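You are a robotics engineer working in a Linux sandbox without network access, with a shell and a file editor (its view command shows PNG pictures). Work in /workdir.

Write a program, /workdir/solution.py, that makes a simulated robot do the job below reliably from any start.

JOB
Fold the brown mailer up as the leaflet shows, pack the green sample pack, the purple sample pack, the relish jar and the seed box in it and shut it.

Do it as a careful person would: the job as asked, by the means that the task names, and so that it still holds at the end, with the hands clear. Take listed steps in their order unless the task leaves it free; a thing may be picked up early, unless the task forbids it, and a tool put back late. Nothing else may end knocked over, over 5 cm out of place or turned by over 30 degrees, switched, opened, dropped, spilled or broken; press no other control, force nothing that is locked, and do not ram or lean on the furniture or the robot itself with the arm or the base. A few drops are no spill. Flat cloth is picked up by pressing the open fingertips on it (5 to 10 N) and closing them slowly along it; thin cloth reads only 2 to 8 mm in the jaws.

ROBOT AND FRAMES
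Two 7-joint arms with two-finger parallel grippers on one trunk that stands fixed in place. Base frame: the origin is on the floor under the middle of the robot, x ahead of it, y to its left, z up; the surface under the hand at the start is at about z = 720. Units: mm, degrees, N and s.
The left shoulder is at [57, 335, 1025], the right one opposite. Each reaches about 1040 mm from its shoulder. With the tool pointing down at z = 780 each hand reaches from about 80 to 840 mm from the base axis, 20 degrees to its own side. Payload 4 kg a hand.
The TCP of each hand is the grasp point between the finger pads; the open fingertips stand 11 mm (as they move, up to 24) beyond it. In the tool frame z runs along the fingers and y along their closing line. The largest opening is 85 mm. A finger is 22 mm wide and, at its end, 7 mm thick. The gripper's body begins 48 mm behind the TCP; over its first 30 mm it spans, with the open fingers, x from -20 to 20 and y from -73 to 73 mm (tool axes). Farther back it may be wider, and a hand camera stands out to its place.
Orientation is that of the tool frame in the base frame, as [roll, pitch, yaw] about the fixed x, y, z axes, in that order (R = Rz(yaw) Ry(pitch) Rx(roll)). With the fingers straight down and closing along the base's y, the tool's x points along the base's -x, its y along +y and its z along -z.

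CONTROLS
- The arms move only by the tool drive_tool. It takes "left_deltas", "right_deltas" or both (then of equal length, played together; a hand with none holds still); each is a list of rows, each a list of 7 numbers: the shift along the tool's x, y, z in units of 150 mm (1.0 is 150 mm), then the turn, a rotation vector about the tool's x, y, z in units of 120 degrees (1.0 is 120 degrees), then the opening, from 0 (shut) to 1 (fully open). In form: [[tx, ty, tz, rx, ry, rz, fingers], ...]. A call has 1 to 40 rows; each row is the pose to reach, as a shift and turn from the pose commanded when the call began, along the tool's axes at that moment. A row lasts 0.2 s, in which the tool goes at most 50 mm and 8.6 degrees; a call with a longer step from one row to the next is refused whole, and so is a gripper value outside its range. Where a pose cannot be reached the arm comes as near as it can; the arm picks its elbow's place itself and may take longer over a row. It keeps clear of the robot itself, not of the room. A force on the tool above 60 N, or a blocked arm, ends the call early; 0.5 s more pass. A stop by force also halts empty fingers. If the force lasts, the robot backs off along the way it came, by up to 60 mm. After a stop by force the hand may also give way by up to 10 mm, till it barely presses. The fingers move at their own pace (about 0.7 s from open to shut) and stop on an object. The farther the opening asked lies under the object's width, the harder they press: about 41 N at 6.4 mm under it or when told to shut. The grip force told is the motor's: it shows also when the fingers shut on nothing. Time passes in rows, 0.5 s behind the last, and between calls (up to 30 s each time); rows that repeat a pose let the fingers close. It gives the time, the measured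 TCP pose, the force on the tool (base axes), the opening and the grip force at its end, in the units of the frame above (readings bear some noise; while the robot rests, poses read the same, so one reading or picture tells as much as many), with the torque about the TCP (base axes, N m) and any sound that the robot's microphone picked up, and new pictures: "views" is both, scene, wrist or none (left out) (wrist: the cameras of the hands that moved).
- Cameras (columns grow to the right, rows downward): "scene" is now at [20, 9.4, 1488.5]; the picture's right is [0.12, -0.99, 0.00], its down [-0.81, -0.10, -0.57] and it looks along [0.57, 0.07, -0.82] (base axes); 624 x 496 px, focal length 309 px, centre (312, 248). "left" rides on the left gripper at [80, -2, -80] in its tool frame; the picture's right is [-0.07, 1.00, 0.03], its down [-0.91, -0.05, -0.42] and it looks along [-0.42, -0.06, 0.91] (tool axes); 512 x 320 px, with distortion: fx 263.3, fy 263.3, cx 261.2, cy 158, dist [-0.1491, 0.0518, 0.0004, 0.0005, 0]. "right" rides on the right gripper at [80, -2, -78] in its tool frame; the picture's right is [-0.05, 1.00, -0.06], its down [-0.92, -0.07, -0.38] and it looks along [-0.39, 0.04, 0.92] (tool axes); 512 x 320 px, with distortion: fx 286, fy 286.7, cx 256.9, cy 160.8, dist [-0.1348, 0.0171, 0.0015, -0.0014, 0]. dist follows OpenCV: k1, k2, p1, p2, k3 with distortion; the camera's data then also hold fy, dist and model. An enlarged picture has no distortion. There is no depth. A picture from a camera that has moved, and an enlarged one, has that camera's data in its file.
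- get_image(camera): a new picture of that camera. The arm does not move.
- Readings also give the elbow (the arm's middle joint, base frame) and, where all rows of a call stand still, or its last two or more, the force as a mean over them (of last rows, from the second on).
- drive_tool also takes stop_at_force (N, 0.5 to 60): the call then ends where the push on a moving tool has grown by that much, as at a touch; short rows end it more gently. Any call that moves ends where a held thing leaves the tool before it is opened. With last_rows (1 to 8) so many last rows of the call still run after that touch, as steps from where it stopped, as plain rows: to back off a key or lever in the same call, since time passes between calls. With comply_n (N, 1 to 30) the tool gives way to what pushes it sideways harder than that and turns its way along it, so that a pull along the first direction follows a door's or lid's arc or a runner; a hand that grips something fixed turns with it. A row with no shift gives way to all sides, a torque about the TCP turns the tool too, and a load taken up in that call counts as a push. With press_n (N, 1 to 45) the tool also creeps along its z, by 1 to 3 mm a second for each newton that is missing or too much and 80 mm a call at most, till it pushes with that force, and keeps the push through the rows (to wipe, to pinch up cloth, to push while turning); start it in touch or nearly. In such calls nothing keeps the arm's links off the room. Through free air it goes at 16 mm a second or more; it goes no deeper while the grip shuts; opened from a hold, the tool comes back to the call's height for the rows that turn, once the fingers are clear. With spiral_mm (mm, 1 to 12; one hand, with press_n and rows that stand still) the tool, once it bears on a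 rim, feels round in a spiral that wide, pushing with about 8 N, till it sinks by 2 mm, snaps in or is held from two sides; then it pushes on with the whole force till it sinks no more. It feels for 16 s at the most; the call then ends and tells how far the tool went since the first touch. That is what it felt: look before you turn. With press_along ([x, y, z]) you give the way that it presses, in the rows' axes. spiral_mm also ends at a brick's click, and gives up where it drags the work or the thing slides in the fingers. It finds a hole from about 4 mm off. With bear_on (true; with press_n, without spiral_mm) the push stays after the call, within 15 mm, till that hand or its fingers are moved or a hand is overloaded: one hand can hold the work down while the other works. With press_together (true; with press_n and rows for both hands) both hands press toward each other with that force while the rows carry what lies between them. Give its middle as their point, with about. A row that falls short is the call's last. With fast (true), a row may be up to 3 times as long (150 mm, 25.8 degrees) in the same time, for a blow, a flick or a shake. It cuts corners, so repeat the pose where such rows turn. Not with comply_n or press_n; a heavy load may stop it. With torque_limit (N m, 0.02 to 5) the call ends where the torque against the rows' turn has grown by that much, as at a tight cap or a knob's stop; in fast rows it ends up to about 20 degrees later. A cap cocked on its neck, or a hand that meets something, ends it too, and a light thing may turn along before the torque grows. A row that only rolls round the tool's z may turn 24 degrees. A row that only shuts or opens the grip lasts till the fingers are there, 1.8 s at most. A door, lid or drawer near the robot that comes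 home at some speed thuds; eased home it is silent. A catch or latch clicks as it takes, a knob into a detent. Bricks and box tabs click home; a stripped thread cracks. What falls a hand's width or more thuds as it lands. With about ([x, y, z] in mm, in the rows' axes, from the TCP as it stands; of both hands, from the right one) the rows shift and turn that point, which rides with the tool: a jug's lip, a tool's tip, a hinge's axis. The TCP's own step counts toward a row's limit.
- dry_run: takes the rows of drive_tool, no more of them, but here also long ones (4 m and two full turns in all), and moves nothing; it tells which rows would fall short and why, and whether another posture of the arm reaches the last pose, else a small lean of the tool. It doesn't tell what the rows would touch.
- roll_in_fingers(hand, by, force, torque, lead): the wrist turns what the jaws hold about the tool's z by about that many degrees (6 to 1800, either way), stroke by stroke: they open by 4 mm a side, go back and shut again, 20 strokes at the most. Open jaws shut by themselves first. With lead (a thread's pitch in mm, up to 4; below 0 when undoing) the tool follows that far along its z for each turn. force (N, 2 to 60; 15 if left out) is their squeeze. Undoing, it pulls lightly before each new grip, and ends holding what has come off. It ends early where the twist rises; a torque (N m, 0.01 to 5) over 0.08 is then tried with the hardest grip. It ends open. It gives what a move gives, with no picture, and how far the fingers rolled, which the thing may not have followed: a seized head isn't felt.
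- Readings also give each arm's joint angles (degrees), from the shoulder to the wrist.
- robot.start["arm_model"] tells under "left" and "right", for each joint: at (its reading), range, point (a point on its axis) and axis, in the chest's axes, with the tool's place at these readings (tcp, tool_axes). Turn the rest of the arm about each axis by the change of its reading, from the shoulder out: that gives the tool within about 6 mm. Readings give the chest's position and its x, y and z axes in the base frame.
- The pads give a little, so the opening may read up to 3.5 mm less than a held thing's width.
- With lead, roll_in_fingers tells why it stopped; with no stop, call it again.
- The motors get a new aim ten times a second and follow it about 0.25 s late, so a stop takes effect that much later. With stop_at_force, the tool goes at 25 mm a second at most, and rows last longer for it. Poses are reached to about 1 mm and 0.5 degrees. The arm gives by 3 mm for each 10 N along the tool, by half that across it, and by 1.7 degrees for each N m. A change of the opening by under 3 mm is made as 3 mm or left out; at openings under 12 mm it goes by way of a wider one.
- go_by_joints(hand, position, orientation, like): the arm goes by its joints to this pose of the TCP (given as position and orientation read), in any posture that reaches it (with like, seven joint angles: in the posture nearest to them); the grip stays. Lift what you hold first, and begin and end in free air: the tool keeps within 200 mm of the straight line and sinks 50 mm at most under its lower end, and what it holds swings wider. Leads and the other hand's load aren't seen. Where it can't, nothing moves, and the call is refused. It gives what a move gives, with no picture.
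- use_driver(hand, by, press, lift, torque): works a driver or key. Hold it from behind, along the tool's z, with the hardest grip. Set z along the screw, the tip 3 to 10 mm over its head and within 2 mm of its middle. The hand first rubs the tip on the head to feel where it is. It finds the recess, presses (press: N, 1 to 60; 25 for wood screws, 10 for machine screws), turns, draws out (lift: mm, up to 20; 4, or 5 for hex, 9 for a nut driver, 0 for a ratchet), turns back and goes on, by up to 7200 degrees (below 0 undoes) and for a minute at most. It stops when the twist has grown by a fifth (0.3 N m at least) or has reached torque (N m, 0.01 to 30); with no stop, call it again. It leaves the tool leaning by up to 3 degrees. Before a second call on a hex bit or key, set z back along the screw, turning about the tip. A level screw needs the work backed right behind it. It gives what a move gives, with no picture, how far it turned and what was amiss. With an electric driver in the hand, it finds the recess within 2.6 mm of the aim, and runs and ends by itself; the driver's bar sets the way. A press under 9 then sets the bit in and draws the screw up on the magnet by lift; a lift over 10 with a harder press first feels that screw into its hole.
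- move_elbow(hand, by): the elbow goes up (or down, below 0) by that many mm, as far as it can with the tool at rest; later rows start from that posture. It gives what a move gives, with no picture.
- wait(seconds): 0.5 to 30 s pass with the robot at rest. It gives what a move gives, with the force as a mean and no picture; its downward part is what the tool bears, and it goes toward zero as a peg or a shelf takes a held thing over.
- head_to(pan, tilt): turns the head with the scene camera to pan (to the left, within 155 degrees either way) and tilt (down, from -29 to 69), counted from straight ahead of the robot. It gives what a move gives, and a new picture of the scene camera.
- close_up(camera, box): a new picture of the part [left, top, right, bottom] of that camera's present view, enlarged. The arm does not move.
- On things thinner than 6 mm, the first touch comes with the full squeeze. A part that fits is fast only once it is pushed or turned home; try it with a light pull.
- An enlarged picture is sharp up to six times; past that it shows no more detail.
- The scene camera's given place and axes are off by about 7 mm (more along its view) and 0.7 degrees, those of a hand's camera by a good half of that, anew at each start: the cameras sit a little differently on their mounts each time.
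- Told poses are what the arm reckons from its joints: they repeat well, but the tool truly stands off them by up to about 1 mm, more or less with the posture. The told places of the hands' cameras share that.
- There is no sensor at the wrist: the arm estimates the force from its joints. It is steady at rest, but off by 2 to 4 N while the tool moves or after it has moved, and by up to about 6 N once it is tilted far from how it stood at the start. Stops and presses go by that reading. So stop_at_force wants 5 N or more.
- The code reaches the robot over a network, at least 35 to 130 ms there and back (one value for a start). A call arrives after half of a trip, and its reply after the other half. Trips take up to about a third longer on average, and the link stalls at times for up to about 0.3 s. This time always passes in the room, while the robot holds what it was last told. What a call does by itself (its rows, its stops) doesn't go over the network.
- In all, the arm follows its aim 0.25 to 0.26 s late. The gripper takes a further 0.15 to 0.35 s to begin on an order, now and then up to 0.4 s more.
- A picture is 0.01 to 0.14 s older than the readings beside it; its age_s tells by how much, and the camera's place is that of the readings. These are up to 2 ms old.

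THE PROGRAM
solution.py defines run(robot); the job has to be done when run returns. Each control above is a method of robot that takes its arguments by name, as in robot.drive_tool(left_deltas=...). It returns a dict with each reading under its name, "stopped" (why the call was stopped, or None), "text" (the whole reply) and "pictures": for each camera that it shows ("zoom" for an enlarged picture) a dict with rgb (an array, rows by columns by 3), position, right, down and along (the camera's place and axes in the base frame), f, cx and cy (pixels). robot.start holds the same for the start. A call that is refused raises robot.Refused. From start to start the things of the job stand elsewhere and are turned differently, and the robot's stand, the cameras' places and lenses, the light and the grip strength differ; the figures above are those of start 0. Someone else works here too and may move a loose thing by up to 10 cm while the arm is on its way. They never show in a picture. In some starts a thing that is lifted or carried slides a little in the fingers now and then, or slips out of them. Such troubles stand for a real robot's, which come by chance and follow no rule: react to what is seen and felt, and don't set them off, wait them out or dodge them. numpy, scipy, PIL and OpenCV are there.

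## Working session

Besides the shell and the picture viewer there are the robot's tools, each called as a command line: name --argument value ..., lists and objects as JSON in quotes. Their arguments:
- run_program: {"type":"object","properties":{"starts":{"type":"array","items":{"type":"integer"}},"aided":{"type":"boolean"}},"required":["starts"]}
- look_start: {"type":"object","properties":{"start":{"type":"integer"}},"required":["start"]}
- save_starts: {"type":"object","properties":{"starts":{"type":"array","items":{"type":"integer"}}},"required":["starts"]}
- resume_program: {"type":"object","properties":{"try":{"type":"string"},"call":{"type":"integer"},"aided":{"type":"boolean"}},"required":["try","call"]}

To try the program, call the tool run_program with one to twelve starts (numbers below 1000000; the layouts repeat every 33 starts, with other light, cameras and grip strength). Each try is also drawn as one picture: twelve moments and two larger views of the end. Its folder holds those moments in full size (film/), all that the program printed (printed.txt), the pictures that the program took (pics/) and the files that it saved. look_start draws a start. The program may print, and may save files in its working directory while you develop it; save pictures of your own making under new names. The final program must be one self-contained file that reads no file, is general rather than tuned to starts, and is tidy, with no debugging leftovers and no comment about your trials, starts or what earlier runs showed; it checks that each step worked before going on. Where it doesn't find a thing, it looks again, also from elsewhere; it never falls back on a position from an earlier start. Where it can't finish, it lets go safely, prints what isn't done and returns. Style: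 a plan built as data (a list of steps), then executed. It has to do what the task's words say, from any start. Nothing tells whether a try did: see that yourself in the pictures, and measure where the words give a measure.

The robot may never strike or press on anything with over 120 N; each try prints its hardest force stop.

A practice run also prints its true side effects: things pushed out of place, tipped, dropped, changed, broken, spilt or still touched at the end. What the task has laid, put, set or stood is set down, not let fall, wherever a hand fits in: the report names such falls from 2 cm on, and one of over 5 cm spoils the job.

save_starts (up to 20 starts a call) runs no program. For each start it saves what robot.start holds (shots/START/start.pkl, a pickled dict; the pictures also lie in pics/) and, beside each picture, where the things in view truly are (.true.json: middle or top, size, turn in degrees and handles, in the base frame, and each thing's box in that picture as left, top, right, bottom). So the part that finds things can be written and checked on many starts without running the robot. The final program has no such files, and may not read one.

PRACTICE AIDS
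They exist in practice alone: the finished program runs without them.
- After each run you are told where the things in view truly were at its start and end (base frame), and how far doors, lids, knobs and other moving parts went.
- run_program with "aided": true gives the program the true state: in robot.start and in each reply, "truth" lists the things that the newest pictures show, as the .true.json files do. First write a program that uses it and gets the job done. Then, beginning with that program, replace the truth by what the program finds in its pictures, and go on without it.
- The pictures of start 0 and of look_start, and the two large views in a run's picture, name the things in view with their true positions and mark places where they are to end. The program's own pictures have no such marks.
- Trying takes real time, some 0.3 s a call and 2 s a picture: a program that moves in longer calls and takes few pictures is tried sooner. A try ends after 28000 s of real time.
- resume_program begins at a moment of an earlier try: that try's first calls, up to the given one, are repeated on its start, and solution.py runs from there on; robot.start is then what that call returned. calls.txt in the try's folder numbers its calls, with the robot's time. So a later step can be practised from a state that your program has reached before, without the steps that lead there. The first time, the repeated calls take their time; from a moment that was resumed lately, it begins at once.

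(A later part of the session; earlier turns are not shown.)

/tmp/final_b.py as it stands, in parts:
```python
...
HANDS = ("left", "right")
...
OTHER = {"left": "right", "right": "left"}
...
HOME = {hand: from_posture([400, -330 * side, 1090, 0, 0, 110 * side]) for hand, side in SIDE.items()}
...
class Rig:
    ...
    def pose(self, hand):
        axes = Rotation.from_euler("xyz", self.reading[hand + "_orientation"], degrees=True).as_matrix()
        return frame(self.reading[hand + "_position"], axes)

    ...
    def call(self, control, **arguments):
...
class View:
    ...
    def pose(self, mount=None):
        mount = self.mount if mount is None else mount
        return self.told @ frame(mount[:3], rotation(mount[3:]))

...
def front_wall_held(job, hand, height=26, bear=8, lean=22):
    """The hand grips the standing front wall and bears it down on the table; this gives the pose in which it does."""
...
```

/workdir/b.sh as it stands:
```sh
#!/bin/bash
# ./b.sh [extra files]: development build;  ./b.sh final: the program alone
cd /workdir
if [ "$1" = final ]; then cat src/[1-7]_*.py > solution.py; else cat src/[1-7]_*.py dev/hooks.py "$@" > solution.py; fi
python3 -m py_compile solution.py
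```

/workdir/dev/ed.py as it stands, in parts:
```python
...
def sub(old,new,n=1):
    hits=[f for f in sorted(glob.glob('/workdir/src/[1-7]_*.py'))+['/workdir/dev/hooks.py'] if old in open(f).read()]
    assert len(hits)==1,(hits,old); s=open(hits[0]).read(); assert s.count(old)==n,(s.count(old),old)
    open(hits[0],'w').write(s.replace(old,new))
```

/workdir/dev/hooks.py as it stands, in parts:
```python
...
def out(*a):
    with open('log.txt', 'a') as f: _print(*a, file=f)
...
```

```bash
cd /workdir && cat src/6_goods.py
```

```text
# ------------------------------------------------------------------------------------------ the goods

# How each of the goods is held for packing: how far the fingers close under its width, their tips' height over its
# foot, how far they sit off its middle, the hand's lean, and its turns against the thing. Then where it goes in the
# box, and how far in front of that place it comes down.
Packing = namedtuple("Packing", "pinch height ahead lean turns slot entry")
PACKING = {
    "green sample pack": Packing(3.6, 13, 0, 18, (90, 270), lambda t: (t.width / 2 - 73, 52 - t.length / 2), 8),
    "purple sample pack": Packing(3.6, 13, 0, 18, (90, 270), lambda t: (73 - t.width / 2, 52 - t.length / 2), 8),
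    "relish jar": Packing(2, 22, 0, 18, range(0, 360, 30), lambda t: (0, 52 - t.width / 2), 7),
    "seed box": Packing(3.6, 8, 12, 0, (0, 180), lambda t: (0, t.width / 2 - 44), 0),
}
WALL_GRIP_OVER_GOODS = 30
CARRY_HEIGHT, OVER_WALL, LOOK_BACK = 44, 82, 75
OUT_OF_THE_WAY = 82
DEEP_LANE, SHALLOW = 30, 9


class Grasp(namedtuple("Grasp", "hand turn lean tilt ahead")):
    """A way to hold a thing; ahead is how far the fingers sit off its middle, toward the hand's camera."""

    def span(self, thing):
        return (thing.width if self.turn % 180 else thing.length) + 0.11 * abs(self.tilt)

    def pose(self, thing, back=0):
        heading = thing.yaw + self.turn
        tip = apply(place(thing.point, heading), (self.ahead, 0, PACKING[thing.name].height))
        return leaning(tip, heading, self.lean, self.span(thing), self.tilt) @ frame(-back * Z)


def obstacles(job, name):
    """Points on all that a hand should keep off while it handles that thing. Unknown things count as tall."""
    points = [job.map.clutter[::2] + height * Z for height in range(0, 300, 30)]
    for solid in job.mailer() + [thing.bulk() for thing in job.things.values() if thing.name != name]:
        points += [np.linspace(a, b, 9) for a, b in itertools.combinations(solid, 2)]
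    return cKDTree(np.vstack(points))


def strain(grasp, thing, around):
    """How far a grasp is beyond the arm's easy range or comes too near the obstacles; 0 for a sound one."""
    finger = grasp.span(thing) / 2 + 12
    balls = np.array([(0, finger, 0, 15), (0, -finger, 0, 15), (0, 55, -60, 28), (0, -55, -60, 28),
                      (80, 0, -98, 28), (0, 0, -120, 58), (0, 0, -210, 58), (0, 0, -300, 62)])
    total = 0.0
    for T in (grasp.pose(thing), grasp.pose(thing, LOOK_BACK)):
        total += 20 * max(0, -ease(grasp.hand, T))
        total += np.maximum(0, balls[:, 3] - around.query(apply(T, balls[:, :3]), distance_upper_bound=70)[0]).sum()
    return total


def packing_grasps(name):
    packing = PACKING[name]
    return [Grasp(hand, turn, packing.lean, 0, packing.ahead) for hand in HANDS for turn in packing.turns]


def packing_grasp(job, thing, around):
    """The easiest sound grasp with which the thing can go straight into the box, if there is one."""
    own_side = within(job.work_spot, thing.point)[0]
    sound = [grasp for grasp in packing_grasps(thing.name)
             if own_side * SIDE[grasp.hand] > -60 and strain(grasp, thing, around) == 0]
    return max(sound, key=lambda grasp: ease(grasp.hand, grasp.pose(thing)), default=None)


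def blank_distance(job):
    """For each cell of the map, how far it is from where the blank will be moved and folded."""
    frames = [job.M] if job.locked else steering(job, wrap(yaw_of(job.work_spot) - yaw_of(job.M))) + [job.near_spot]
    return job.map.distance_from([np.vstack(mailer_solids(M, FLAT)) for M in frames])


def parking(job, thing, around):
    """A grasp, and the thing as that grasp can set it down: out of the blank's way and ready to be packed."""
    others = job.map.distance_from([other.bulk() for other in job.things.values() if other.name != thing.name])
    free = (job.map.room > 55) & (blank_distance(job) > OUT_OF_THE_WAY + 10) & (others > 65)
    spots = job.map.grid[::3, ::3][free[::3, ::3]]
    spots = sorted(spots, key=lambda p: math.dist(p, thing.point) + 1.5 * math.dist(p, job.work_spot[:3, 3]))
    turns = range(0, 360, 90 if GOODS[thing.name].length else 30)
    tilts = (0, -18, 18) if thing.length > 1.8 * thing.width else (0,)

    def cost(grasp):
        return (strain(grasp, thing, around) + abs(grasp.lean) / 10 + abs(grasp.tilt) + 40 * (grasp.span(thing) > 67)
                - min(60, ease(grasp.hand, grasp.pose(thing))) / 20)

    grasps = [Grasp(*way, 0) for way in itertools.product(HANDS, turns, (15, 0, -15, -28, -40, -50), tilts)]
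    for grasp in sorted(grasps, key=cost)[:40]:
        for spot, heading in itertools.product(spots, (90, 120, 60, 150, 30, 0, -30, -60, -90)):
            parked = thing._replace(point=spot, yaw=SIDE[grasp.hand] * heading - grasp.turn)
            if (ease(grasp.hand, grasp.pose(parked)) > 0 and strain(grasp, parked, around) == 0
                    and packing_grasp(job, parked, around)):
                return grasp, parked
    raise Trouble(f"there is no free place for the {thing.name}")


def close_on(rig, hand, opening):
    """Closes the fingers to this opening, or a little further if they do not hold there. Tells whether they do.

    Fingers that creep on from a bare touch can crush a light carton, so each attempt is one move from well open.
    """
    for further in (0, 2.5, 5):
        rig.set_jaws(hand, opening - further)
        if rig.squeeze(hand) > 3.5:
            return True
        rig.set_jaws(hand, opening + 10)
    return False


def pick(job, thing, grasp):
    """Looks at the thing from close by and takes it. Returns it as it lay.

    Where the hand's camera misses it time and again, the place at which the scene camera has just seen it holds.
    """
    rig, hand, boxed = job.rig, grasp.hand, job.in_box(thing.point)
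    approach = (170, LOOK_BACK) if boxed else (LOOK_BACK,)
    rig.travel({hand: [grasp.pose(thing, back) for back in approach]}, FULL_OPENING)
    seen = job.look_for(thing.name, job.view(hand).balance(job.mailer() + thing.solids()), thing.point, (30, 30))
    if seen and abs(wrap(seen.yaw - thing.yaw, 180)) < 25:
        thing = job.note(seen._replace(yaw=thing.yaw + wrap(seen.yaw - thing.yaw, 180)))
    elif job.retries < 2:
        raise Trouble(f"the {thing.name} is no longer where it was")
    span = grasp.span(thing)
    rig.drive({hand: [(grasp.pose(thing, 40), span + (7 if boxed else 18))]})
    if rig.drive({hand: [grasp.pose(thing)]}, step=5, touch=9):
        raise Trouble(f"a finger met something on its way to the {thing.name}")
    if not close_on(rig, hand, span - PACKING[thing.name].pinch):
        raise Trouble(f"the fingers found no {thing.name}")
    job.load = grasp, thing
    return thing


def raised(thing, height):
    return thing._replace(point=thing.point + height * Z)


def way_out(job, grasp, thing):
    """The thing's stations from where it stands to the lane beside the box; with the blank flat, only upward."""
    if not job.locked:
        return [raised(thing, 10), raised(thing, CARRY_HEIGHT)]
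    side, (x, y, z) = SIDE[grasp.hand], within(job.M, thing.point)
    lane = max(290, side * x)

    def station(point, heading=None):
        yaw = thing.yaw if heading is None else side * heading - grasp.turn
        return thing._replace(point=apply(job.M, point), yaw=yaw)

    if not job.in_box(thing.point):
        return [raised(thing, 10), raised(thing, CARRY_HEIGHT), station((side * lane, y, CARRY_HEIGHT))]
    entry = y - PACKING[thing.name].entry
    return [station((x, y, z + 4)), station((x, entry, z + 6)),
            station((x, entry - (OVER_WALL - z) * tan(grasp.lean), OVER_WALL)),
            station((side * 170, -60, OVER_WALL), 150), station((side * 290, -40, CARRY_HEIGHT), 130)]


def set_down(job, goal, shift=0.0):
    """Carries the held thing to where goal shows it, lowers it till it stands, and lets go.

    With shift, the fingers first take it anew by its top and move it that far along the box.
    """
    (grasp, thing), rig = job.load, job.rig
    hand, boxed = grasp.hand, job.in_box(goal.point)
    if boxed and job.in_box(thing.point):
        way, guarded = [raised(thing, 8), raised(goal, 8)], 2
    else:
        way, guarded = way_out(job, grasp, thing) + way_out(job, grasp, goal)[::-1], 3 if boxed else 1
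    way = [grasp.pose(station) for station in way + [raised(goal, -0.5)]]
    rig.travel({hand: way[:-guarded]}, step=25, carrying=True)
    if rig.squeeze(hand) < 1.5:
        raise Trouble(f"the {thing.name} slipped out of the fingers")
    job.load, job.things[thing.name] = (grasp, goal), goal
    rig.drive({hand: way[-guarded:]}, step=4, touch=8, carrying=True)
    short = (rig.pose(hand) - grasp.pose(goal))[2, 3]
    if boxed and short > 14:
        job.load = grasp, raised(goal, short)
        set_down(job, thing)
        raise Trouble(f"the {thing.name} met something on its way into the box")
    job.load = None
    if shift:
        closed, across = rig.jaws[hand], shift * job.M[:3, 0]
        rig.set_jaws(hand, rig.opening(hand) + 8)
        rig.drive({hand: [frame(SHALLOW * Z) @ grasp.pose(goal)]})
        rig.set_jaws(hand, closed)
        rig.drive({hand: [frame(move) @ rig.aim[hand] for move in (5 * Z, 5 * Z + across, across)]}, step=5)
        job.things[thing.name] = goal._replace(point=goal.point + across)
    rig.set_jaws(hand, rig.opening(hand) + (5 if boxed else 16))
    rig.drive({hand: [rig.aim[hand] @ frame(-back * Z) for back in (10, 25, 50, 150 if boxed else LOOK_BACK)]})


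def shift_aside(job, thing):
    grasp, parked = parking(job, thing, obstacles(job, thing.name))
    held = pick(job, thing, grasp)
    set_down(job, held._replace(point=parked.point, yaw=parked.yaw))


def in_the_way(job, name):
    """How far the thing lies inside the room that the blank needs."""
    return max(0.0, OUT_OF_THE_WAY - job.map.value(blank_distance(job), job.things[name].point))


def park(job, name):
    """Sets the thing aside if it is in the blank's way or cannot be packed from where it lies."""
    if in_the_way(job, name) or not packing_grasp(job, job.things[name], obstacles(job, name)):
        shift_aside(job, job.find(name))


def pack(job, name):
    draw_back(job)
    thing = job.find(name)
    around = obstacles(job, name)
    if not job.in_box(thing.point) and not packing_grasp(job, thing, around):
        shift_aside(job, thing)
        job.rig.go_home()
        thing = job.find(name)
    grasp = packing_grasp(job, thing, around) or min(packing_grasps(name), key=lambda g: strain(g, thing, around))
    if job.in_box(thing.point):
        grasp = grasp._replace(ahead=grasp.ahead / 2)  # This keeps the fingers off the front wall.
    held = pick(job, thing, grasp)
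    x, y = PACKING[name].slot(held)
    # The knuckles fit between the side walls only near the box's middle. In the box, the hand's camera faces the front.
    lane = np.clip(x, -DEEP_LANE, DEEP_LANE)
    set_down(job, held._replace(point=apply(job.M, (lane, y, CARD)), yaw=yaw_of(job.M) - 90 - grasp.turn), x - lane)
```

```bash
cd /workdir && cat dev/hooks.py; ls runs/059_start0 runs/058_start1985; cat runs/059_start0/log.txt | cut -c1-170 | head -70
```

```text
# ---- development hooks
import pickle, sys, time as _time, traceback
np.set_printoptions(precision=1, suppress=True, linewidth=200)
def out(*a):
    with open('log.txt', 'a') as f: _print(*a, file=f)
AB={'left':'L','right':'R','back':'b','front':'f','wall':'W','ear':'E','outer':'o','inner':'i','top':'t','lid':'lid','wing':'Wg','tuck':'tuck','flap':'','base':'B'}
def ab(n): return ''.join(AB[w] for w in n.split())
_seen={}; _J=[]; _truth={}; _n=[0,0]
def changes(truth):
    s=[]
    for t in truth or []:
        if t['name']=='brown mailer': k,v='M',f"{t['centre'][0]:.0f},{t['centre'][1]:.0f},{t['centre'][2]:.0f}y{t['yaw']:.0f}t{t['tilt']}"; _truth['M']=t
        elif 'moves' in t and t['name'].startswith('brown'): k,v=ab(t['name'][13:]),f"{t['now']+0.01:.0f}".replace('-0','0'); _truth[k]=t['now']
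        else: continue
        if _seen.get(k,'0')!=v: s.append(f'{k}={v}')
        _seen[k]=v
    for t in truth or []:
        if t['name'] in ('sample pack','relish jar','seed box'):
            v=f"{t['name'][:3]}{[int(c) for c in t['centre']]}y{t['yaw']:.0f}t{t['tilt']}".replace(' ','')
            if v not in _seen: s.append(v); _seen[v]=1
    return ' '.join(s)
_call=Rig.call
def call(self,control,**k):
    try: r=_call(self,control,**k); _n[1]+=1
    except Trouble as t: out('REFUSED',k.get('hand'),t); raise
    try: _log(self,control,k,r)
    except Exception: out('HOOK',traceback.format_exc()[-200:])
    return r
def _log(self,control,k,r):
    f=sys._getframe(2)
    while f.f_code.co_name in ('drive','travel','wait','set_jaws','view','view_around','reset_arm','<listcomp>','<dictcomp>'): f=f.f_back
    s=f"  #{_n[1]} [{self.reading['time']:.0f}] {f.f_code.co_name}:{f.f_lineno} "; job=_J[0]
    for h in HANDS:
        if h+'_deltas' in k and f.f_code.co_name!='go_home':
            s+=f"{h[0]}{within(job.M,self.tip(h))} F{np.round(self.reading[h+'_ft_force']@job.M[:3,:3]).astype(int)} o{self.opening(h)}/{self.squeeze(h):.0f} "
    s=re.sub(r'(?<=\S) +',' ',s).replace('[ ','[')
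    if control=='close_up':
        _n[0]+=1; p=dict(r['pictures']['zoom']); p['rgb']=cv2.imencode('.png',p['rgb'])[1]
        with open('data.pkl','ab') as fh: pickle.dump(dict(n=_n[0],call=_n[1],cam=k['camera'],pic=p,by=f.f_code.co_name,step=_seen.get('step'),truth=r.get('truth'),tr=dict(_truth),M=job.M,angles=dict(job.angles),mounts=job.mounts,locked=set(job.locked),things={n:tuple(t) for n,t in job.things.items()}),fh)
        s+=f"pic{_n[0]} "
    ex=[l[:160] for l in r['text'].split('\n') if l.startswith('heard') or 'out of reach' in l]+([r['stopped'][:90]] if r['stopped'] else [])
    c=changes(r.get('truth'))
    if f.f_code.co_name=='go_home' and control=='drive_tool': s+=' '.join(f"{h[0]}J{[int(a) for a in r[h+'_joint angles']]}".replace(' ','') for h in HANDS if h+'_deltas' in k)+' '
    if control!='go_by_joints' or c or ex: out(s+c,*ex)
Rig.call=call
_locate=Job.locate
def locate(self,panels=(),more_views=()):
    _locate(self,panels,more_views); m=_truth.get('M')
    e=np.r_[self.M[:2,3]-m['centre'][:2],wrap(yaw_of(self.M)-m['yaw'])] if m else np.r_[self.M[:2,3],yaw_of(self.M)]
    out(' LOC',e,f"edge{_seen['edge']:.2f}",*[f"{ab(n)}={self.angles[n]:.0f}"+(f"({_truth[ab(n)]:.0f})" if ab(n) in _truth else '') for n in panels])
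Job.locate=locate
_fm=fit_mailer
def fit_mailer(*a):
    r=_fm(*a); _seen['edge']=r[2]; return r
_ft=find_thing
def find_thing(view,name,*a):
    t=_ft(view,name,*a); T=[x for x in _J[0].rig.reading.get('truth') or [] if name.endswith(x['name'])]
    s=f" SEE {name[:4]} {view.camera[0]} {t.point[:2]} y{t.yaw:.0f} w{t.width:.1f} m{t.match:.2f}"
    if T:
        x=min(T,key=lambda x:math.dist(x['centre'][:2],t.point[:2])); s+=f" err{t.point[:2]-x['centre'][:2]} y{wrap(t.yaw-x['yaw'],180)*bool(GOODS[name].length):.0f} w{t.width-x['size'][0]:.1f}"
    if sys._getframe(1).f_code.co_name!='find_goods' or s not in _seen: out(s)
    _seen[s]=1
    return t
_pick=pick
def pick(job,thing,grasp):
    out(' PICK',thing.name[:4],*grasp); return _pick(job,thing,grasp)
_print=print
def print(*a): out('SAY',*a); _print(*a)
_carry=carry_out
def carry_out(job,step):
    if not _J: _J.append(job)
    _seen['step']=step.what
    out(f"STEP {PLAN.index(step)} #{_n[1]} [{job.rig.reading['time']:.0f}] {step.what}")
    with open('states.pkl','ab') as fh: pickle.dump((PLAN.index(step),_n[1],dict(M=job.M,angles=job.angles,mounts=job.mounts,locked=job.locked,work_spot=job.work_spot,near_spot=job.near_spot),{n:tuple(t) for n,t in job.things.items()},job.map and dict(room=job.map.room.clip(0,120).astype('u1'),clutter=job.map.clutter.astype('i2')),step.what),fh)
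    try: return _carry(job,step)
    except Exception: out('CRASH',traceback.format_exc()); raise
runs/058_start1985:
calls.txt
data.pkl
film
film.png
log.txt
pics
printed.txt
solution.py
states.pkl

runs/059_start0:
calls.txt
film
film.png
log.txt
pics
printed.txt
solution.py
  #1 [1] run:1698 l[-63.6 323.8 359.6] F[1 1 0] o85.3/0 r[-87.4 -177.7 359. ] F[2 -1 0] o85.3/0 M=546,57,721y-19t0 sam[791,355,736]y-71t0 sam[559,458,736]y175t0 rel[598,-
E {'at': [-30.23, 35.73, -52.76, 84.33, 28.85, 74.25, 154.85], 'range': [[-175.0, 175.0], [-126.0, 126.0], [-175.0, 175.0], [2.0, 145.0], [-175.0, 175.0], [-117.0, 117.0]
  #4 [12] run:1711 l[-194.8 60.2 122. ] F[0 0 1] o0.0/30 
E plain seat0 [ 358.  616. 1107.] [-42.  80. -86.  91.  44.  55. 134.]
  #5 [13] run:1711 l[-179.8 125.5 121.6] F[1 0 -1] o0.0/30 
E plain seat1 [ 396.  573. 1095.] [-34.  81. -86.  76.  43.  61. 139.]
  #6 [14] run:1711 l[-112. 125.8 121.8] F[0 2 -1] o0.0/30 
E plain seat2 [ 421.  531. 1105.] [-28.  80. -84.  76.  44.  56. 134.]
  #7 [16] run:1711 l[-111.1 44.7 122.1] F[0 0 -1] o0.0/30 
E plain seat3 [ 393.  566. 1129.] [-34.  77. -83.  95.  47.  46. 125.]
  #8 [17] run:1711 l[-194.5 85.3 121.9] F[1 0 -1] o0.0/30 
E plain seat4 [ 370.  604. 1102.] [-40.  80. -86.  86.  44.  58. 137.]
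  #9 [20] go_home:260 lJ[-63,22,-87,93,22,86,83] 
  #11 [23] run:1711 l[-189.5 19.9 129. ] F[0 0 -1] o0.0/30 
E plain wing0 [ 321.  639. 1140.] [-48.  75. -72.  99.  14.  41.  83.]
  #12 [24] run:1711 l[-179.9 90.3 119.9] F[0 0 -1] o0.0/30 
E plain wing1 [ 364.  606. 1118.] [-41.  78. -71.  84.  14.  48.  84.]
  #13 [26] run:1711 l[-99.8 19.5 112.6] F[0 -1 -1] o0.0/30 
E plain wing2 [ 361.  597. 1148.] [-40.  74. -69. 114.  37.  10.  57.]
  #14 [27] run:1711 l[-50.2 50.3 112.8] F[-1 -1 -1] o0.0/30 
E plain wing3 [ 410.  453. 1224.] [-18.  62. -50. 128.  13. -41.  66.]
  #15 [30] go_home:260 lJ[-59,13,-73,93,12,83,95] 
  #17 [34] run:1709  left hand out of reach, approached as far as the arm can: row 1
E home [  93.  386. 1441.] [-52.  10. -60.  93.   9.  82. 101.]
  #18 [36] run:1711 l[-194.3 59.7 121.1] F[1 0 0] o0.0/30 
E home seat0 [ 350.  587. 1190.] [-40.  68. -70.  92.  22.  46. 152.]
  #19 [37] run:1711 l[-180. 124.7 121.5] F[0 -2 -2] o0.0/30 
E home seat1 [ 389.  552. 1166.] [-33.  71. -69.  76.  22.  54. 153.]
  #20 [38] run:1711 l[-112.7 125.4 121.2] F[0 1 -1] o0.0/30 
E home seat2 [ 411.  508. 1172.] [-26.  70. -68.  76.  22.  49. 148.]
  #21 [39] run:1711 l[-112.7 43.8 121.8] F[1 1 -1] o0.0/30 
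E home seat3 [ 378.  537. 1207.] [-32.  65. -68.  96.  22.  37. 144.]
  #22 [40] run:1711 l[-195.7 85.3 121.8] F[1 0 -2] o0.0/30 
E home seat4 [ 362.  580. 1177.] [-38.  70. -70.  86.  22.  50. 152.]
  #23 [43] go_home:260 lJ[-51,9,-59,93,7,82,101] 
  #25 [47] run:1709  left hand out of reach, approached as far as the arm can: row 1
E home [  94.  388. 1440.] [-53.  10. -61.  93.   9.  82. 100.]
  #26 [49] run:1711 l[-189.3 20.4 129.9] F[0 0 0] o0.0/30 
E home wing0 [ 326.  603. 1203.] [-44.  66. -59. 100. -10.  41. 104.]
  #27 [50] run:1711 l[-180.2 89.6 120.2] F[0 0 -2] o0.0/30 
E home wing1 [ 367.  573. 1178.] [-37.  69. -56.  85.  -9.  47. 102.]
  #28 [53] run:1711 l[-99.5 19.9 113.6] F[0 0 -1] o0.0/30 
E home wing2 [ 361.  576. 1185.] [-38.  68. -63. 114. -16.   8. 107.]
  #29 [54] run:1711 l[-50.3 50.2 112.9] F[-1 -1 -2] o0.0/29 
E home wing3 [ 419.  513. 1148.] [-26.  74. -65. 127.  -5. -40.  93.]
  #30 [57] go_home:260 lJ[-38,6,-42,93,4,81,105] 
  #32 [63] run:1711 l[-194.2 60.1 121.7] F[0 0 0] o0.0/30 
E first seat0 [ 357.  616. 1110.] [-42.  79. -86.  91.  44.  54. 134.]
  #33 [65] run:1712 
E raised [ 347.  557. 1233.] [-37.  61. -59.  91.   5.  45. 165.]
  #34 [66] run:1711 l[-179.5 124.8 122.2] F[1 1 -1] o0.0/30 
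E first seat1 [ 387.  537. 1190.] [-31.  68. -62.  76.  12.  53. 160.]
  #35 [67] run:1711 l[-112.3 125.6 122.5] F[-1 2 -1] o0.0/30 
E first seat2 [ 408.  494. 1194.] [-24.  67. -61.  76.  12.  48. 155.]
  #36 [68] run:1711 l[-112.8 44. 122.2] F[-1 1 -1] o0.0/30 
E first seat3 [ 374.  523. 1228.] [-30.  62. -63.  96.  12.  36. 152.]
  #37 [69] run:1711 l[-194.7 84.6 121.6] F[2 1 -1] o0.0/30 
E first seat4 [ 360.  566. 1201.] [-37.  66. -64.  86.  14.  48. 159.]
  #38 [72] go_home:260 lJ[-43,7,-49,93,5,82,103] 
  #40 [77] run:1711 l[-190.1 19.8 129.8] F[1 0 -2] o0.0/30 
E first wing0 [ 320.  640. 1140.] [-49.  75. -72. 100.  14.  41.  83.]
  #41 [79] run:1712 
E raised [ 335.  542. 1262.] [-36.  56. -41. 100. -34.  47. 124.]
  #42 [80] run:1711 l[-180. 90.5 119.5] F[0 -1 -2] o0.0/30 
E first wing1 [ 377.  514. 1232.] [-29.  61. -37.  85. -32.  53. 119.]
  #43 [82] run:1711 l[-99.5 19.6 112.9] F[0 0 -2] o0.0/30 
E first wing2 [ 362.  554. 1214.] [-35.  64. -57. 114. -51.  12. 140.]
  #44 [84] run:1711 l[-49.9 50.2 113.7] F[-1 0 -2] o0.0/30 
E first wing3 [ 420.  548. 1036.] [-30.  89. -80. 128. -24. -46. 123.]
  #45 [88] go_home:260 lJ[0,3,1,94,0,81,110] 
```

```bash
cd /workdir && cat dev/ed.py && python3 - <<'E'
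import sys; sys.path.insert(0,'dev')
from ed import sub
sub('''    def go_home(self):
''','''    def raise_elbow(self, hand):
        """Lifts the elbow of an arm at home, which keeps it over tall things while the hand then leans far out."""
        self.call("move_elbow", hand=hand, by=ELBOW_RISE)

    def go_home(self):
''')
sub('''HOME_JOINTS = [-45, 30, -70, 100, 30, 85, 65]
''','''HOME_JOINTS, ELBOW_RISE = [-45, 30, -70, 100, 30, 85, 65], 100
''')
sub('''    rig, clicks = job.rig, job.rig.clicks
    with front_wall_held(job, OTHER[hand], lean=29)''','''    rig, clicks = job.rig, job.rig.clicks
    rig.raise_elbow(hand)
    with front_wall_held(job, OTHER[hand], lean=29)''')
E
cat > /tmp/elb.py <<'E'
_log0=_log
def _log(self,control,k,r):
    _log0(self,control,k,r)
    for h in HANDS:
        if h+'_deltas' in k or k.get('hand')==h:
            out('   ELB',control[:6],h[0],[int(a) for a in r[h+'_elbow']],[int(a) for a in r[h+'_joint angles']], np.round(self.pose(h)[:3,3]-HOME[h][:3,3],1) if control!='drive_tool' else '')
    if control=='move_elbow': out('TXT',r['text'][:400].replace('\n',' | '))
E
grep -n "ELB\|^E" runs/058_start1985/log.txt | head -3; python3 dev/res.py 058_start1985 16 17 /tmp/elb.py
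```

```text
import glob
def sub(old,new,n=1):
    hits=[f for f in sorted(glob.glob('/workdir/src/[1-7]_*.py'))+['/workdir/dev/hooks.py'] if old in open(f).read()]
    assert len(hits)==1,(hits,old); s=open(hits[0]).read(); assert s.count(old)==n,(s.count(old),old)
    open(hits[0],'w').write(s.replace(old,new))
resume 058_start1985 call 255
```

resume_program --try "058_start1985" --call 255 --aided true

```text
start 1985: the program ran to its end; ended at 780 s after 197 calls; force stops 1, the hardest at 60 N; side effects: none; picture: runs/060_start1985/film.png
truly, at the start (base frame, mm): brown mailer middle [664.0, 113.0, 716.0], turned 115.0 degrees; sample pack middle [411.0, -167.0, 731.0], turned 42.0 degrees; brown mailer inside top [661.0, 111.0, 717.0], turned 115.0 degrees; sample pack middle [476.0, 320.0, 731.0], turned 130.0 degrees; relish jar middle [661.0, 426.0, 733.0], turned 81.0 degrees; seed box middle [544.0, -177.0, 723.0], turned -3.0 degrees; brown mailer left lid wing middle [557.0, -58.0, 716.0], turned to 0.0 degrees (shut 90.0, open 0.0); brown mailer right back ear middle [537.0, 185.0, 716.0], turned to 0.0 degrees (shut 90.0, open 0.0); brown mailer right inner wall middle [582.0, 286.0, 716.0], turned to 0.0 degrees (shut 90.0, open 0.0); brown mailer left back ear middle [640.0, -31.0, 716.0], turned to 0.0 degrees (shut 90.0, open 0.0); brown mailer right wall top middle [596.0, 258.0, 716.0], turned to 0.0 degrees (shut 90.0, open 0.0); brown mailer tuck flap middle [439.0, 6.0, 716.0], turned to -0.0 degrees (shut 90.0, open 0.0); brown mailer right lid wing middle [464.0, 138.0, 716.0], turned to 0.0 degrees (shut 90.0, open 0.0); brown mailer right outer wall middle [610.0, 228.0, 716.0], turned to -0.0 degrees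 (shut 90.0, open 0.0); brown mailer lid middle [511.0, 40.0, 716.0], turned to -0.0 degrees (shut 90.0, open 0.0); spray bottle middle [307.0, 499.0, 849.0], turned -2.0 degrees
truly, at the end (base frame, mm): brown mailer middle [499.0, -57.0, 716.0], turned -92.0 degrees; sample pack middle [286.0, 214.0, 731.0], turned 60.0 degrees; brown mailer inside top [503.0, -58.0, 717.0], turned -92.0 degrees; sample pack middle [419.0, 306.0, 731.0], turned 180.0 degrees; relish jar middle [661.0, 426.0, 733.0], turned 81.0 degrees; seed box middle [329.0, 290.0, 723.0], turned -30.0 degrees; spray bottle middle [307.0, 499.0, 849.0], turned -3.0 degrees; brown mailer right lid wing middle [550.0, -168.0, 830.0], turned to 4.1 degrees (shut 90.0, open 0.0); brown mailer tuck flap middle [543.0, -59.0, 905.0], turned to 32.4 degrees (shut 90.0, open 0.0); brown mailer right wall top middle [495.0, -153.0, 774.0], turned to 92.9 degrees (shut 90.0, open 0.0); brown mailer right front ear middle [464.0, -151.0, 744.0], turned to 89.5 degrees (shut 90.0, open 0.0); brown mailer right outer wall middle [495.0, -156.0, 745.0], turned to 89.5 degrees (shut 90.0, open 0.0); brown mailer right inner wall middle [496.0, -149.0, 745.0], turned to 86.4 degrees (shut 90.0, open 0.0); brown mailer lid middle [556.0, -60.0, 829.0], turned to -0.3 degrees (shut 90.0, open 0.0); brown mailer right back ear middle [527.0, -154.0, 744.0], turned to 89.5 degrees (shut 90.0, open 0.0); brown mailer left lid wing middle [560.0, 48.0, 830.0], turned to 1.2 degrees (shut 90.0, open 0.0)
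truly, parts that move: brown mailer left lid wing turns from 90 (shut) to 0 (open) degrees: 0 at the start, -0.2 to 9.9 on the way, 1.2 at the end; brown mailer right back ear turns from 90 (shut) to 0 (open) degrees: 0 at the start, -42.4 to 156 on the way, 89.5 at the end; brown mailer right inner wall turns from 90 (shut) to 0 (open) degrees: 0 at the start, 0 to 110.1 on the way, 86.4 at the end; brown mailer left back ear turns from 90 (shut) to 0 (open) degrees: 0 at the start, -42.4 to 153.9 on the way, 89.5 at the end; brown mailer right wall top turns from 90 (shut) to 0 (open) degrees: 0 at the start, 0 to 98.6 on the way, 92.9 at the end; brown mailer tuck flap turns from 90 (shut) to 0 (open) degrees: -0 at the start, -0 to 71.6 on the way, 32.4 at the end; brown mailer right lid wing turns from 90 (shut) to 0 (open) degrees: 0 at the start, -0.6 to 11.2 on the way, 4.1 at the end; brown mailer right outer wall turns from 90 (shut) to 0 (open) degrees: -0 at the start, -0.1 to 90.9 on the way, 89.5 at the end
Trying to roll the right inner wall in: stopped in row 1 (right hand): the force on the tool passed its limit at 60 N (the readings are from after the stop); the commanded pose is now the measured one
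STOPPED at roll the right inner wall in
```

```bash
cd /workdir && grep -n "TXT\|SAY\|STEP\|limit" runs/060_start1985/log.txt | cut -c1-330; grep ELB runs/060_start1985/log.txt | sed -E 's/ +/ /g; s/, /,/g' | head -75 | cut -c5-90
```

```text
2:STEP 16 #257 [453] roll the left inner wall in
5:TXT time: 454.5 | left_position: [400.1, 329.8, 1089.7] | left_orientation: [-179.9, -0.1, -110.1] | left_ft_force: [1.6, -2.1, -2.3] | left_torque: [0.32, 0.21, -0.1] | left_opening: 26.1 | left_finger_force: 0.1 | left_joint angles: [-52.3, 9.8, -60.9, 93.0, 8.5, 82.3, 100.7] | left_elbow: [93.9, 388.0, 1440.1] | left hand o
78:STEP 17 #295 [519] roll the right inner wall in
81:TXT time: 521.1 | left_position: [400.0, 330.3, 1089.8] | left_orientation: [-179.8, -0.1, -109.9] | left_ft_force: [-1.2, -0.6, -1.6] | left_torque: [0.1, -0.24, -0.17] | left_opening: 0.0 | left_finger_force: 18.0 | left_joint angles: [-63.3, 22.8, -88.3, 92.9, 22.8, 86.4, 83.7] | left_elbow: [119.9, 475.9, 1415.0] | right_
133:  #323 [572] call:1649 r[87.8 -7.6 54.5] F[0 -2 1] o0.0/2 M=502,-56,716y-91t0 stopped in row 1 (right hand): the force on the tool passed its limit at 60 N (the reading
135:SAY Trying to roll the right inner wall in: stopped in row 1 (right hand): the force on the tool passed its limit at 60 N (the readings are from after the stop); the commanded pose is now the measured one
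155:TXT time: 587.1 | left_position: [400.0, 329.8, 1089.7] | left_orientation: [179.9, -0.1, -109.8] | left_ft_force: [0.8, -0.3, -0.9] | left_torque: [0.01, 0.13, -0.01] | left_opening: 26.1 | left_finger_force: 0.0 | left_joint angles: [-62.7, 23.0, -88.0, 92.7, 22.9, 86.8, 83.2] | left_elbow: [122.1, 476.0, 1414.9] | right_p
203:TXT time: 625.8 | left_position: [400.2, 329.5, 1090.1] | left_orientation: [179.9, -0.1, -110.1] | left_ft_force: [-0.1, -1.3, -0.9] | left_torque: [0.22, -0.11, -0.16] | left_opening: 26.1 | left_finger_force: 0.0 | left_joint angles: [-62.5, 23.6, -88.7, 92.6, 23.5, 87.3, 82.7] | left_elbow: [124.9, 480.0, 1413.1] | right
251:TXT time: 664.0 | left_position: [400.1, 330.2, 1090.0] | left_orientation: [-180.0, -0.1, -110.0] | left_ft_force: [-0.5, -2.1, 0.8] | left_torque: [0.33, -0.1, -0.07] | left_opening: 26.1 | left_finger_force: 0.1 | left_joint angles: [-62.8, 23.4, -88.6, 92.7, 23.3, 87.0, 83.1] | left_elbow: [123.0, 479.0, 1414.0] | right_
299:TXT time: 702.5 | left_position: [400.5, 329.9, 1090.0] | left_orientation: [-179.8, 0.0, -109.8] | left_ft_force: [0.2, -2.4, -1.2] | left_torque: [0.35, 0.02, -0.06] | left_opening: 26.1 | left_finger_force: 0.1 | left_joint angles: [-62.9, 23.4, -88.9, 92.8, 23.5, 86.8, 82.7] | left_elbow: [122.9, 479.0, 1412.9] | right_p
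347:TXT time: 740.7 | left_position: [399.9, 329.7, 1089.8] | left_orientation: [-179.8, -0.1, -110.2] | left_ft_force: [-0.6, -2.1, -1.4] | left_torque: [0.36, -0.11, -0.05] | left_opening: 26.1 | left_finger_force: 0.1 | left_joint angles: [-63.2, 23.3, -89.0, 92.9, 23.3, 86.7, 83.1] | left_elbow: [122.1, 478.9, 1414.1] | righ
393:SAY STOPPED at roll the right inner wall in
 move_e l [93,388,1440] [-52,9,-60,93,8,82,100] [ 0.1 -0.2 -0.3]
 drive_ r [379,-448,1272] [-19,54,-45,117,29,14,51] 
 drive_ r [379,-448,1271] [-19,54,-45,116,29,15,51] 
 drive_ r [379,-448,1271] [-19,54,-45,116,29,14,51] 
 drive_ r [375,-441,1280] [-18,53,-43,119,30,10,51] 
 drive_ l [417,508,1158] [-25,72,-67,77,23,47,148] 
 drive_ l [385,538,1192] [-31,67,-67,95,24,35,143] 
 drive_ l [368,580,1164] [-37,71,-69,86,23,48,152] 
 drive_ l [339,544,1255] [-36,57,-54,113,40,24,144] 
 drive_ l [386,538,1188] [-31,68,-61,111,39,15,142] 
 drive_ l [371,364,1306] [-5,48,-42,106,33,22,128] 
 drive_ l [346,530,1258] [-33,57,-59,112,32,22,146] 
 drive_ l [416,507,1162] [-25,71,-66,76,21,47,149] 
 drive_ l [385,536,1196] [-31,66,-66,95,22,35,145] 
 drive_ l [368,578,1170] [-37,70,-68,86,21,48,154] 
 drive_ l [355,576,1195] [-38,66,-64,111,32,21,152] 
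 drive_ l [395,408,1267] [-11,55,-45,109,30,12,137] 
 drive_ l [338,145,1281] [34,52,-14,83,31,54,115] 
 drive_ l [334,140,1280] [35,52,-13,83,32,56,114] 
 drive_ l [336,144,1281] [35,52,-14,83,32,56,115] 
 drive_ l [336,145,1284] [34,52,-14,84,32,55,115] 
 drive_ l [335,147,1284] [34,52,-14,84,32,55,115] 
 drive_ l [335,146,1285] [34,52,-14,84,32,55,115] 
 drive_ l [350,217,1307] [22,47,-19,97,31,34,119] 
 drive_ l [351,209,1304] [23,48,-19,96,31,35,118] 
 drive_ l [321,234,1340] [21,41,-23,96,28,43,121] 
 drive_ l [328,233,1334] [21,43,-23,94,29,42,121] 
 drive_ l [334,228,1327] [21,44,-22,95,29,41,120] 
 drive_ l [328,229,1334] [21,43,-22,95,28,42,122] 
 drive_ l [305,300,1366] [8,36,-31,103,22,35,130] 
 drive_ r [379,-452,1269] [-19,54,-45,116,30,14,51] 
 drive_ r [379,-450,1270] [-19,54,-45,116,29,14,51] 
 drive_ r [294,-468,1345] [-28,41,-61,122,21,23,49] 
 drive_ l [87,344,1444] [-18,4,-20,93,1,81,108] 
 drive_ r [122,-478,1413] [-63,23,-88,92,22,87,83] 
 go_by_ l [119,475,1415] [-63,22,-88,92,22,86,83] [ 0. 0.5 -0.2]
 go_by_ r [124,-478,1414] [-62,23,-88,92,23,87,83] [0.3 0.1 0.2]
 move_e r [94,-388,1440] [-51,9,-60,92,8,82,100] [ 0. 0.1 -0.2]
 drive_ l [402,355,1269] [-3,55,-42,110,29,13,41] 
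 drive_ l [403,357,1268] [-3,55,-42,109,29,14,41] 
 drive_ l [403,356,1268] [-3,55,-42,109,29,14,41] 
 drive_ r [374,-572,1160] [-36,72,-67,78,20,53,156] 
 drive_ r [332,-605,1189] [-44,67,-68,96,21,42,153] 
 drive_ r [317,-633,1160] [-48,72,-69,83,21,56,161] 
 drive_ r [277,-620,1239] [-51,60,-58,112,38,32,157] 
 drive_ r [321,-634,1154] [-48,72,-67,112,41,26,150] 
 drive_ r [349,-467,1298] [-23,50,-50,112,43,24,129] 
 drive_ r [285,-625,1221] [-51,63,-67,112,38,33,152] 
 drive_ r [375,-582,1142] [-37,74,-71,77,26,54,153] 
 drive_ r [332,-616,1171] [-45,70,-72,96,27,44,149] 
 drive_ r [318,-639,1148] [-48,73,-72,83,25,57,159] 
 drive_ r [283,-661,1155] [-54,72,-71,111,37,34,156] 
 drive_ r [362,-518,1250] [-30,58,-54,114,41,18,138] 
 drive_ r [355,-232,1307] [19,48,-22,98,43,48,110] 
 drive_ r [356,-228,1306] [20,48,-22,97,43,50,110] 
 drive_ r [356,-228,1306] [20,48,-22,97,44,50,110] 
 drive_ r [355,-229,1308] [19,48,-22,98,44,50,110] 
 drive_ r [355,-231,1309] [19,47,-22,98,44,50,110] 
 drive_ r [360,-306,1319] [5,46,-26,108,44,30,116] 
 drive_ r [361,-299,1317] [7,46,-26,107,44,31,115] 
 drive_ r [324,-324,1352] [2,39,-33,106,38,39,120] 
 drive_ r [332,-324,1346] [2,40,-33,105,38,40,120] 
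 drive_ r [341,-317,1338] [3,42,-31,105,40,37,119] 
 drive_ r [342,-314,1335] [4,42,-31,105,40,37,118] 
 drive_ l [404,357,1264] [-3,55,-43,109,30,14,41] 
 drive_ l [370,412,1298] [-13,50,-52,110,27,22,44] 
 drive_ l [292,436,1358] [-22,38,-68,100,16,45,46] 
 drive_ r [303,-337,1368] [0,35,-38,103,34,46,124] 
 drive_ r [247,-354,1401] [-5,27,-45,93,25,63,133] 
 drive_ l [124,480,1412] [-63,23,-89,92,23,87,82] 
 drive_ r [89,-353,1444] [-28,5,-31,93,2,81,107] 
 go_by_ l [122,475,1415] [-62,23,-88,92,22,86,83] [ 0. -0.3 -0.3]
 go_by_ r [122,-474,1414] [-62,22,-87,92,22,87,83] [0.1 0. 0.5]
 move_e r [94,-386,1440] [-51,9,-60,92,8,82,100] [0. 0.2 0.5]
 drive_ l [402,354,1266] [-2,55,-43,109,30,14,41] 
```

```bash
cd /workdir && grep -v "ELB\|TXT" runs/060_start1985/log.txt > /tmp/l.txt; awk '/^STEP 17/,0' /tmp/l.txt | sed -E 's/ +/ /g; s/ \[[0-9]+\]//; s/call:[0-9]+//; s/ (sam|rel|see)\[[^ ]*//g' | head -66 | cut -c1-170
```

```text
STEP 17 #295 roll the right inner wall in
 #296  right hand out of reach, approached as far as the arm can: row 1
 #297  l[-41.9 -61.8 25.5] F[2 1 -3] o26.1/0 bW=89
 #298  l[-41.9 -56.6 25.7] F[1 -1 -1] o2.6/17 M=502,-53,716y-91t0
 #299  l[-41.8 -56.4 25.4] F[-3 -4 15] o3.3/17 M=502,-54,716y-91t0
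 #300  r[111.6 125.2 122.1] F[1 -2 0] o0.0/18 
 #301  r[112.5 44.6 122.9] F[0 2 -1] o0.0/18 M=502,-54,718y-91t2 RlidWg=11 fW=91
 #302  r[195.3 84.5 122.8] F[0 0 -1] o0.0/18 M=502,-54,716y-91t0 RlidWg=1 bW=91
 #303  r[234.9 -8.8 44.9] F[0 -2 1] o0.0/17 
 #304  r[102.9 -8.2 69.7] F[1 -2 -1] o0.0/18 M=504,-53,716y-91t0 RiW=21 RWt=3 fW=90 RoW=89 RfE=93
 #305  r[88.8 -6.3 60.7] F[4 -1 19] o0.0/17 M=504,-53,716y-90t0 RWt=90 RiW=19 RoW=91 RfE=104 RbE=105
 #306  RWt=91 RbE=104
 #307  r[169.9 -7.7 85. ] F[0 -1 0] o0.0/18 RiW=21 RWt=50 RlidWg=4 RoW=50
 #308  r[112.5 125.4 122. ] F[1 -1 0] o0.0/18 bW=88
 #309  r[115.8 49.5 125.7] F[5 6 4] o0.0/18 M=500,-56,719y-93t3 RlidWg=2 fW=91 RbE=92
 #310  r[195.3 84.5 121.8] F[-1 -1 0] o0.0/18 M=502,-55,717y-92t1 RlidWg=4 bW=90
 #311  r[150.2 -8.9 90.1] F[0 -2 0] o54.8/0 
 #312  r[77.7 -7.4 49.8] F[3 1 1] o55.1/2 M=503,-55,716y-91t0 RWt=61 RiW=28 RoW=91 RfE=94 fW=90
 #313  r[88.8 -7.4 28.1] F[3 -1 6] o38.9/2 RWt=99 RiW=48
 #314  r[95.2 -7.5 29.3] F[4 -2 6] o27.7/13 RWt=88 RiW=75 RfE=93 RbE=93
 #315  r[96.7 -7.9 29.4] F[-1 0 1] o26.1/5 RWt=82 RiW=83 RoW=90 RfE=90 RbE=90
 #316  r[99.9 -7.8 30.6] F[0 0 -1] o18.8/3 RWt=69 RiW=107
 #317  r[101. -7.6 30.9] F[-1 0 2] o16.5/5 RWt=70 RiW=110
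 #318  r[103.3 -7.8 13.5] F[-1 1 5] o18.5/2 M=502,-56,716y-92t0 RiW=98 RWt=82 heard: click, click
 #319  r[94.8 -8.1 14. ] F[0 0 2] o30.0/0 RiW=97
 #320  r[94.9 -14.9 78.8] F[1 -1 -1] o30.0/0 M=503,-56,716y-92t0
 #321  r[94.5 -8.5 72.6] F[1 -1 3] o0.0/18 
 #322  r[90.8 -7. 57.3] F[-4 -2 26] o0.0/17 RWt=95 RiW=86
 #323  r[87.8 -7.6 54.5] F[0 -2 1] o0.0/2 M=502,-56,716y-91t0 stopped in row 1 (right hand): the force on the tool passed its limit at 60 N (the reading
SAY Trying to roll the right inner wall in: stopped in row 1 (right hand): the force on the tool passed its limit at 60 N (the readings are from after the stop); the comm
 #324  l[-40.8 -55.1 24.7] F[1 -1 -1] o26.1/0 M=503,-57,716y-92t0 RWt=94
 #325  l[-75.4 -54.9 86. ] F[2 1 -1] o26.1/0 
 #326  l[-75.2 -55.3 240.5] F[0 0 0] o26.1/0 lid=0 tuck=32
 #327  r[88.7 -13.9 123.6] F[-1 0 0] o0.0/0 
 #328  r[89.6 -14.6 240. ] F[-2 0 -1] o0.0/0 
 #329  l[-380.3 -107.4 350.7] F[1 -1 2] o26.1/0 r[280.2 -98.5 350.5] F[-1 -1 0] o0.0/0 
 #332  pic3 
 LOC [-0.5 1.3 0.4] edge1.00 RoW=90(90)
 #333  right hand out of reach, approached as far as the arm can: row 1
 #334  l[-41.8 -60.9 26. ] F[2 0 1] o26.1/0 
 #335  l[-41.9 -56. 26. ] F[1 0 0] o2.6/17 
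 #336  l[-41.9 -55.9 26. ] F[-3 -4 17] o3.3/17 
 #337  r[94.9 -15.3 78.5] F[0 0 0] o30.0/0 
 #338  r[92.8 -8.6 30.5] F[-1 -1 0] o30.0/0 
 #339  r[94.2 -8.1 27.1] F[0 -1 3] o30.0/0 
 #340  r[96.8 -8.5 29.5] F[0 -1 4] o23.8/1 
 #341  r[99.5 -8.3 30.4] F[-1 -2 4] o18.2/1 
 #342  r[100.3 -8.2 30.3] F[-5 0 1] o17.2/5 RWt=93 RiW=87
 #343  r[102.3 -7.5 15.9] F[-5 2 8] o18.8/2 M=503,-58,716y-92t0 RiW=88
 #344  r[94.7 -8.7 13.6] F[0 1 1] o30.0/0 RWt=91
 #345  r[94.9 -15.4 78.8] F[-2 -3 0] o30.0/0 
 #346  r[94.9 -8.4 72.1] F[-1 -2 0] o0.0/17 
 #347  r[94.1 -8.4 60. ] F[4 -8 36] o0.0/12 RWt=94 RiW=86 RoW=91
 #348  r[94.6 -8. 70.9] F[-2 -1 -1] o0.0/16 RWt=93 RiW=87 RoW=90
 #349  r[109.9 -25. 110.3] F[0 -2 1] o0.0/16 
 #350  l[-41.7 -56.6 26.1] F[3 1 0] o2.6/17 M=502,-57,716y-92t0
 #351  l[-41.9 -56.7 26.2] F[3 1 0] o26.1/0 
 #352  l[-42.4 -107.1 130. ] F[0 0 0] o26.1/0 
 #353  l[-382.1 -113.2 351.1] F[0 0 -2] o26.1/0 r[276.7 -95.3 351.4] F[1 0 -1] o0.0/16 
 #356  pic4 
 LOC [-0.5 1.3 0.2] edge0.99 RoW=91(90)
 #357  right hand out of reach, approached as far as the arm can: row 1
 #358  l[-41.6 -61.5 25.5] F[2 0 -1] o26.1/0 
 #359  l[-41.8 -56.1 25.5] F[0 0 -1] o2.6/18 M=501,-57,716y-92t0
 #360  l[-41.8 -56.1 25.4] F[-3 -3 14] o3.3/18 
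 #361  r[94.6 -15.1 78.9] F[-2 0 1] o30.0/0 
```

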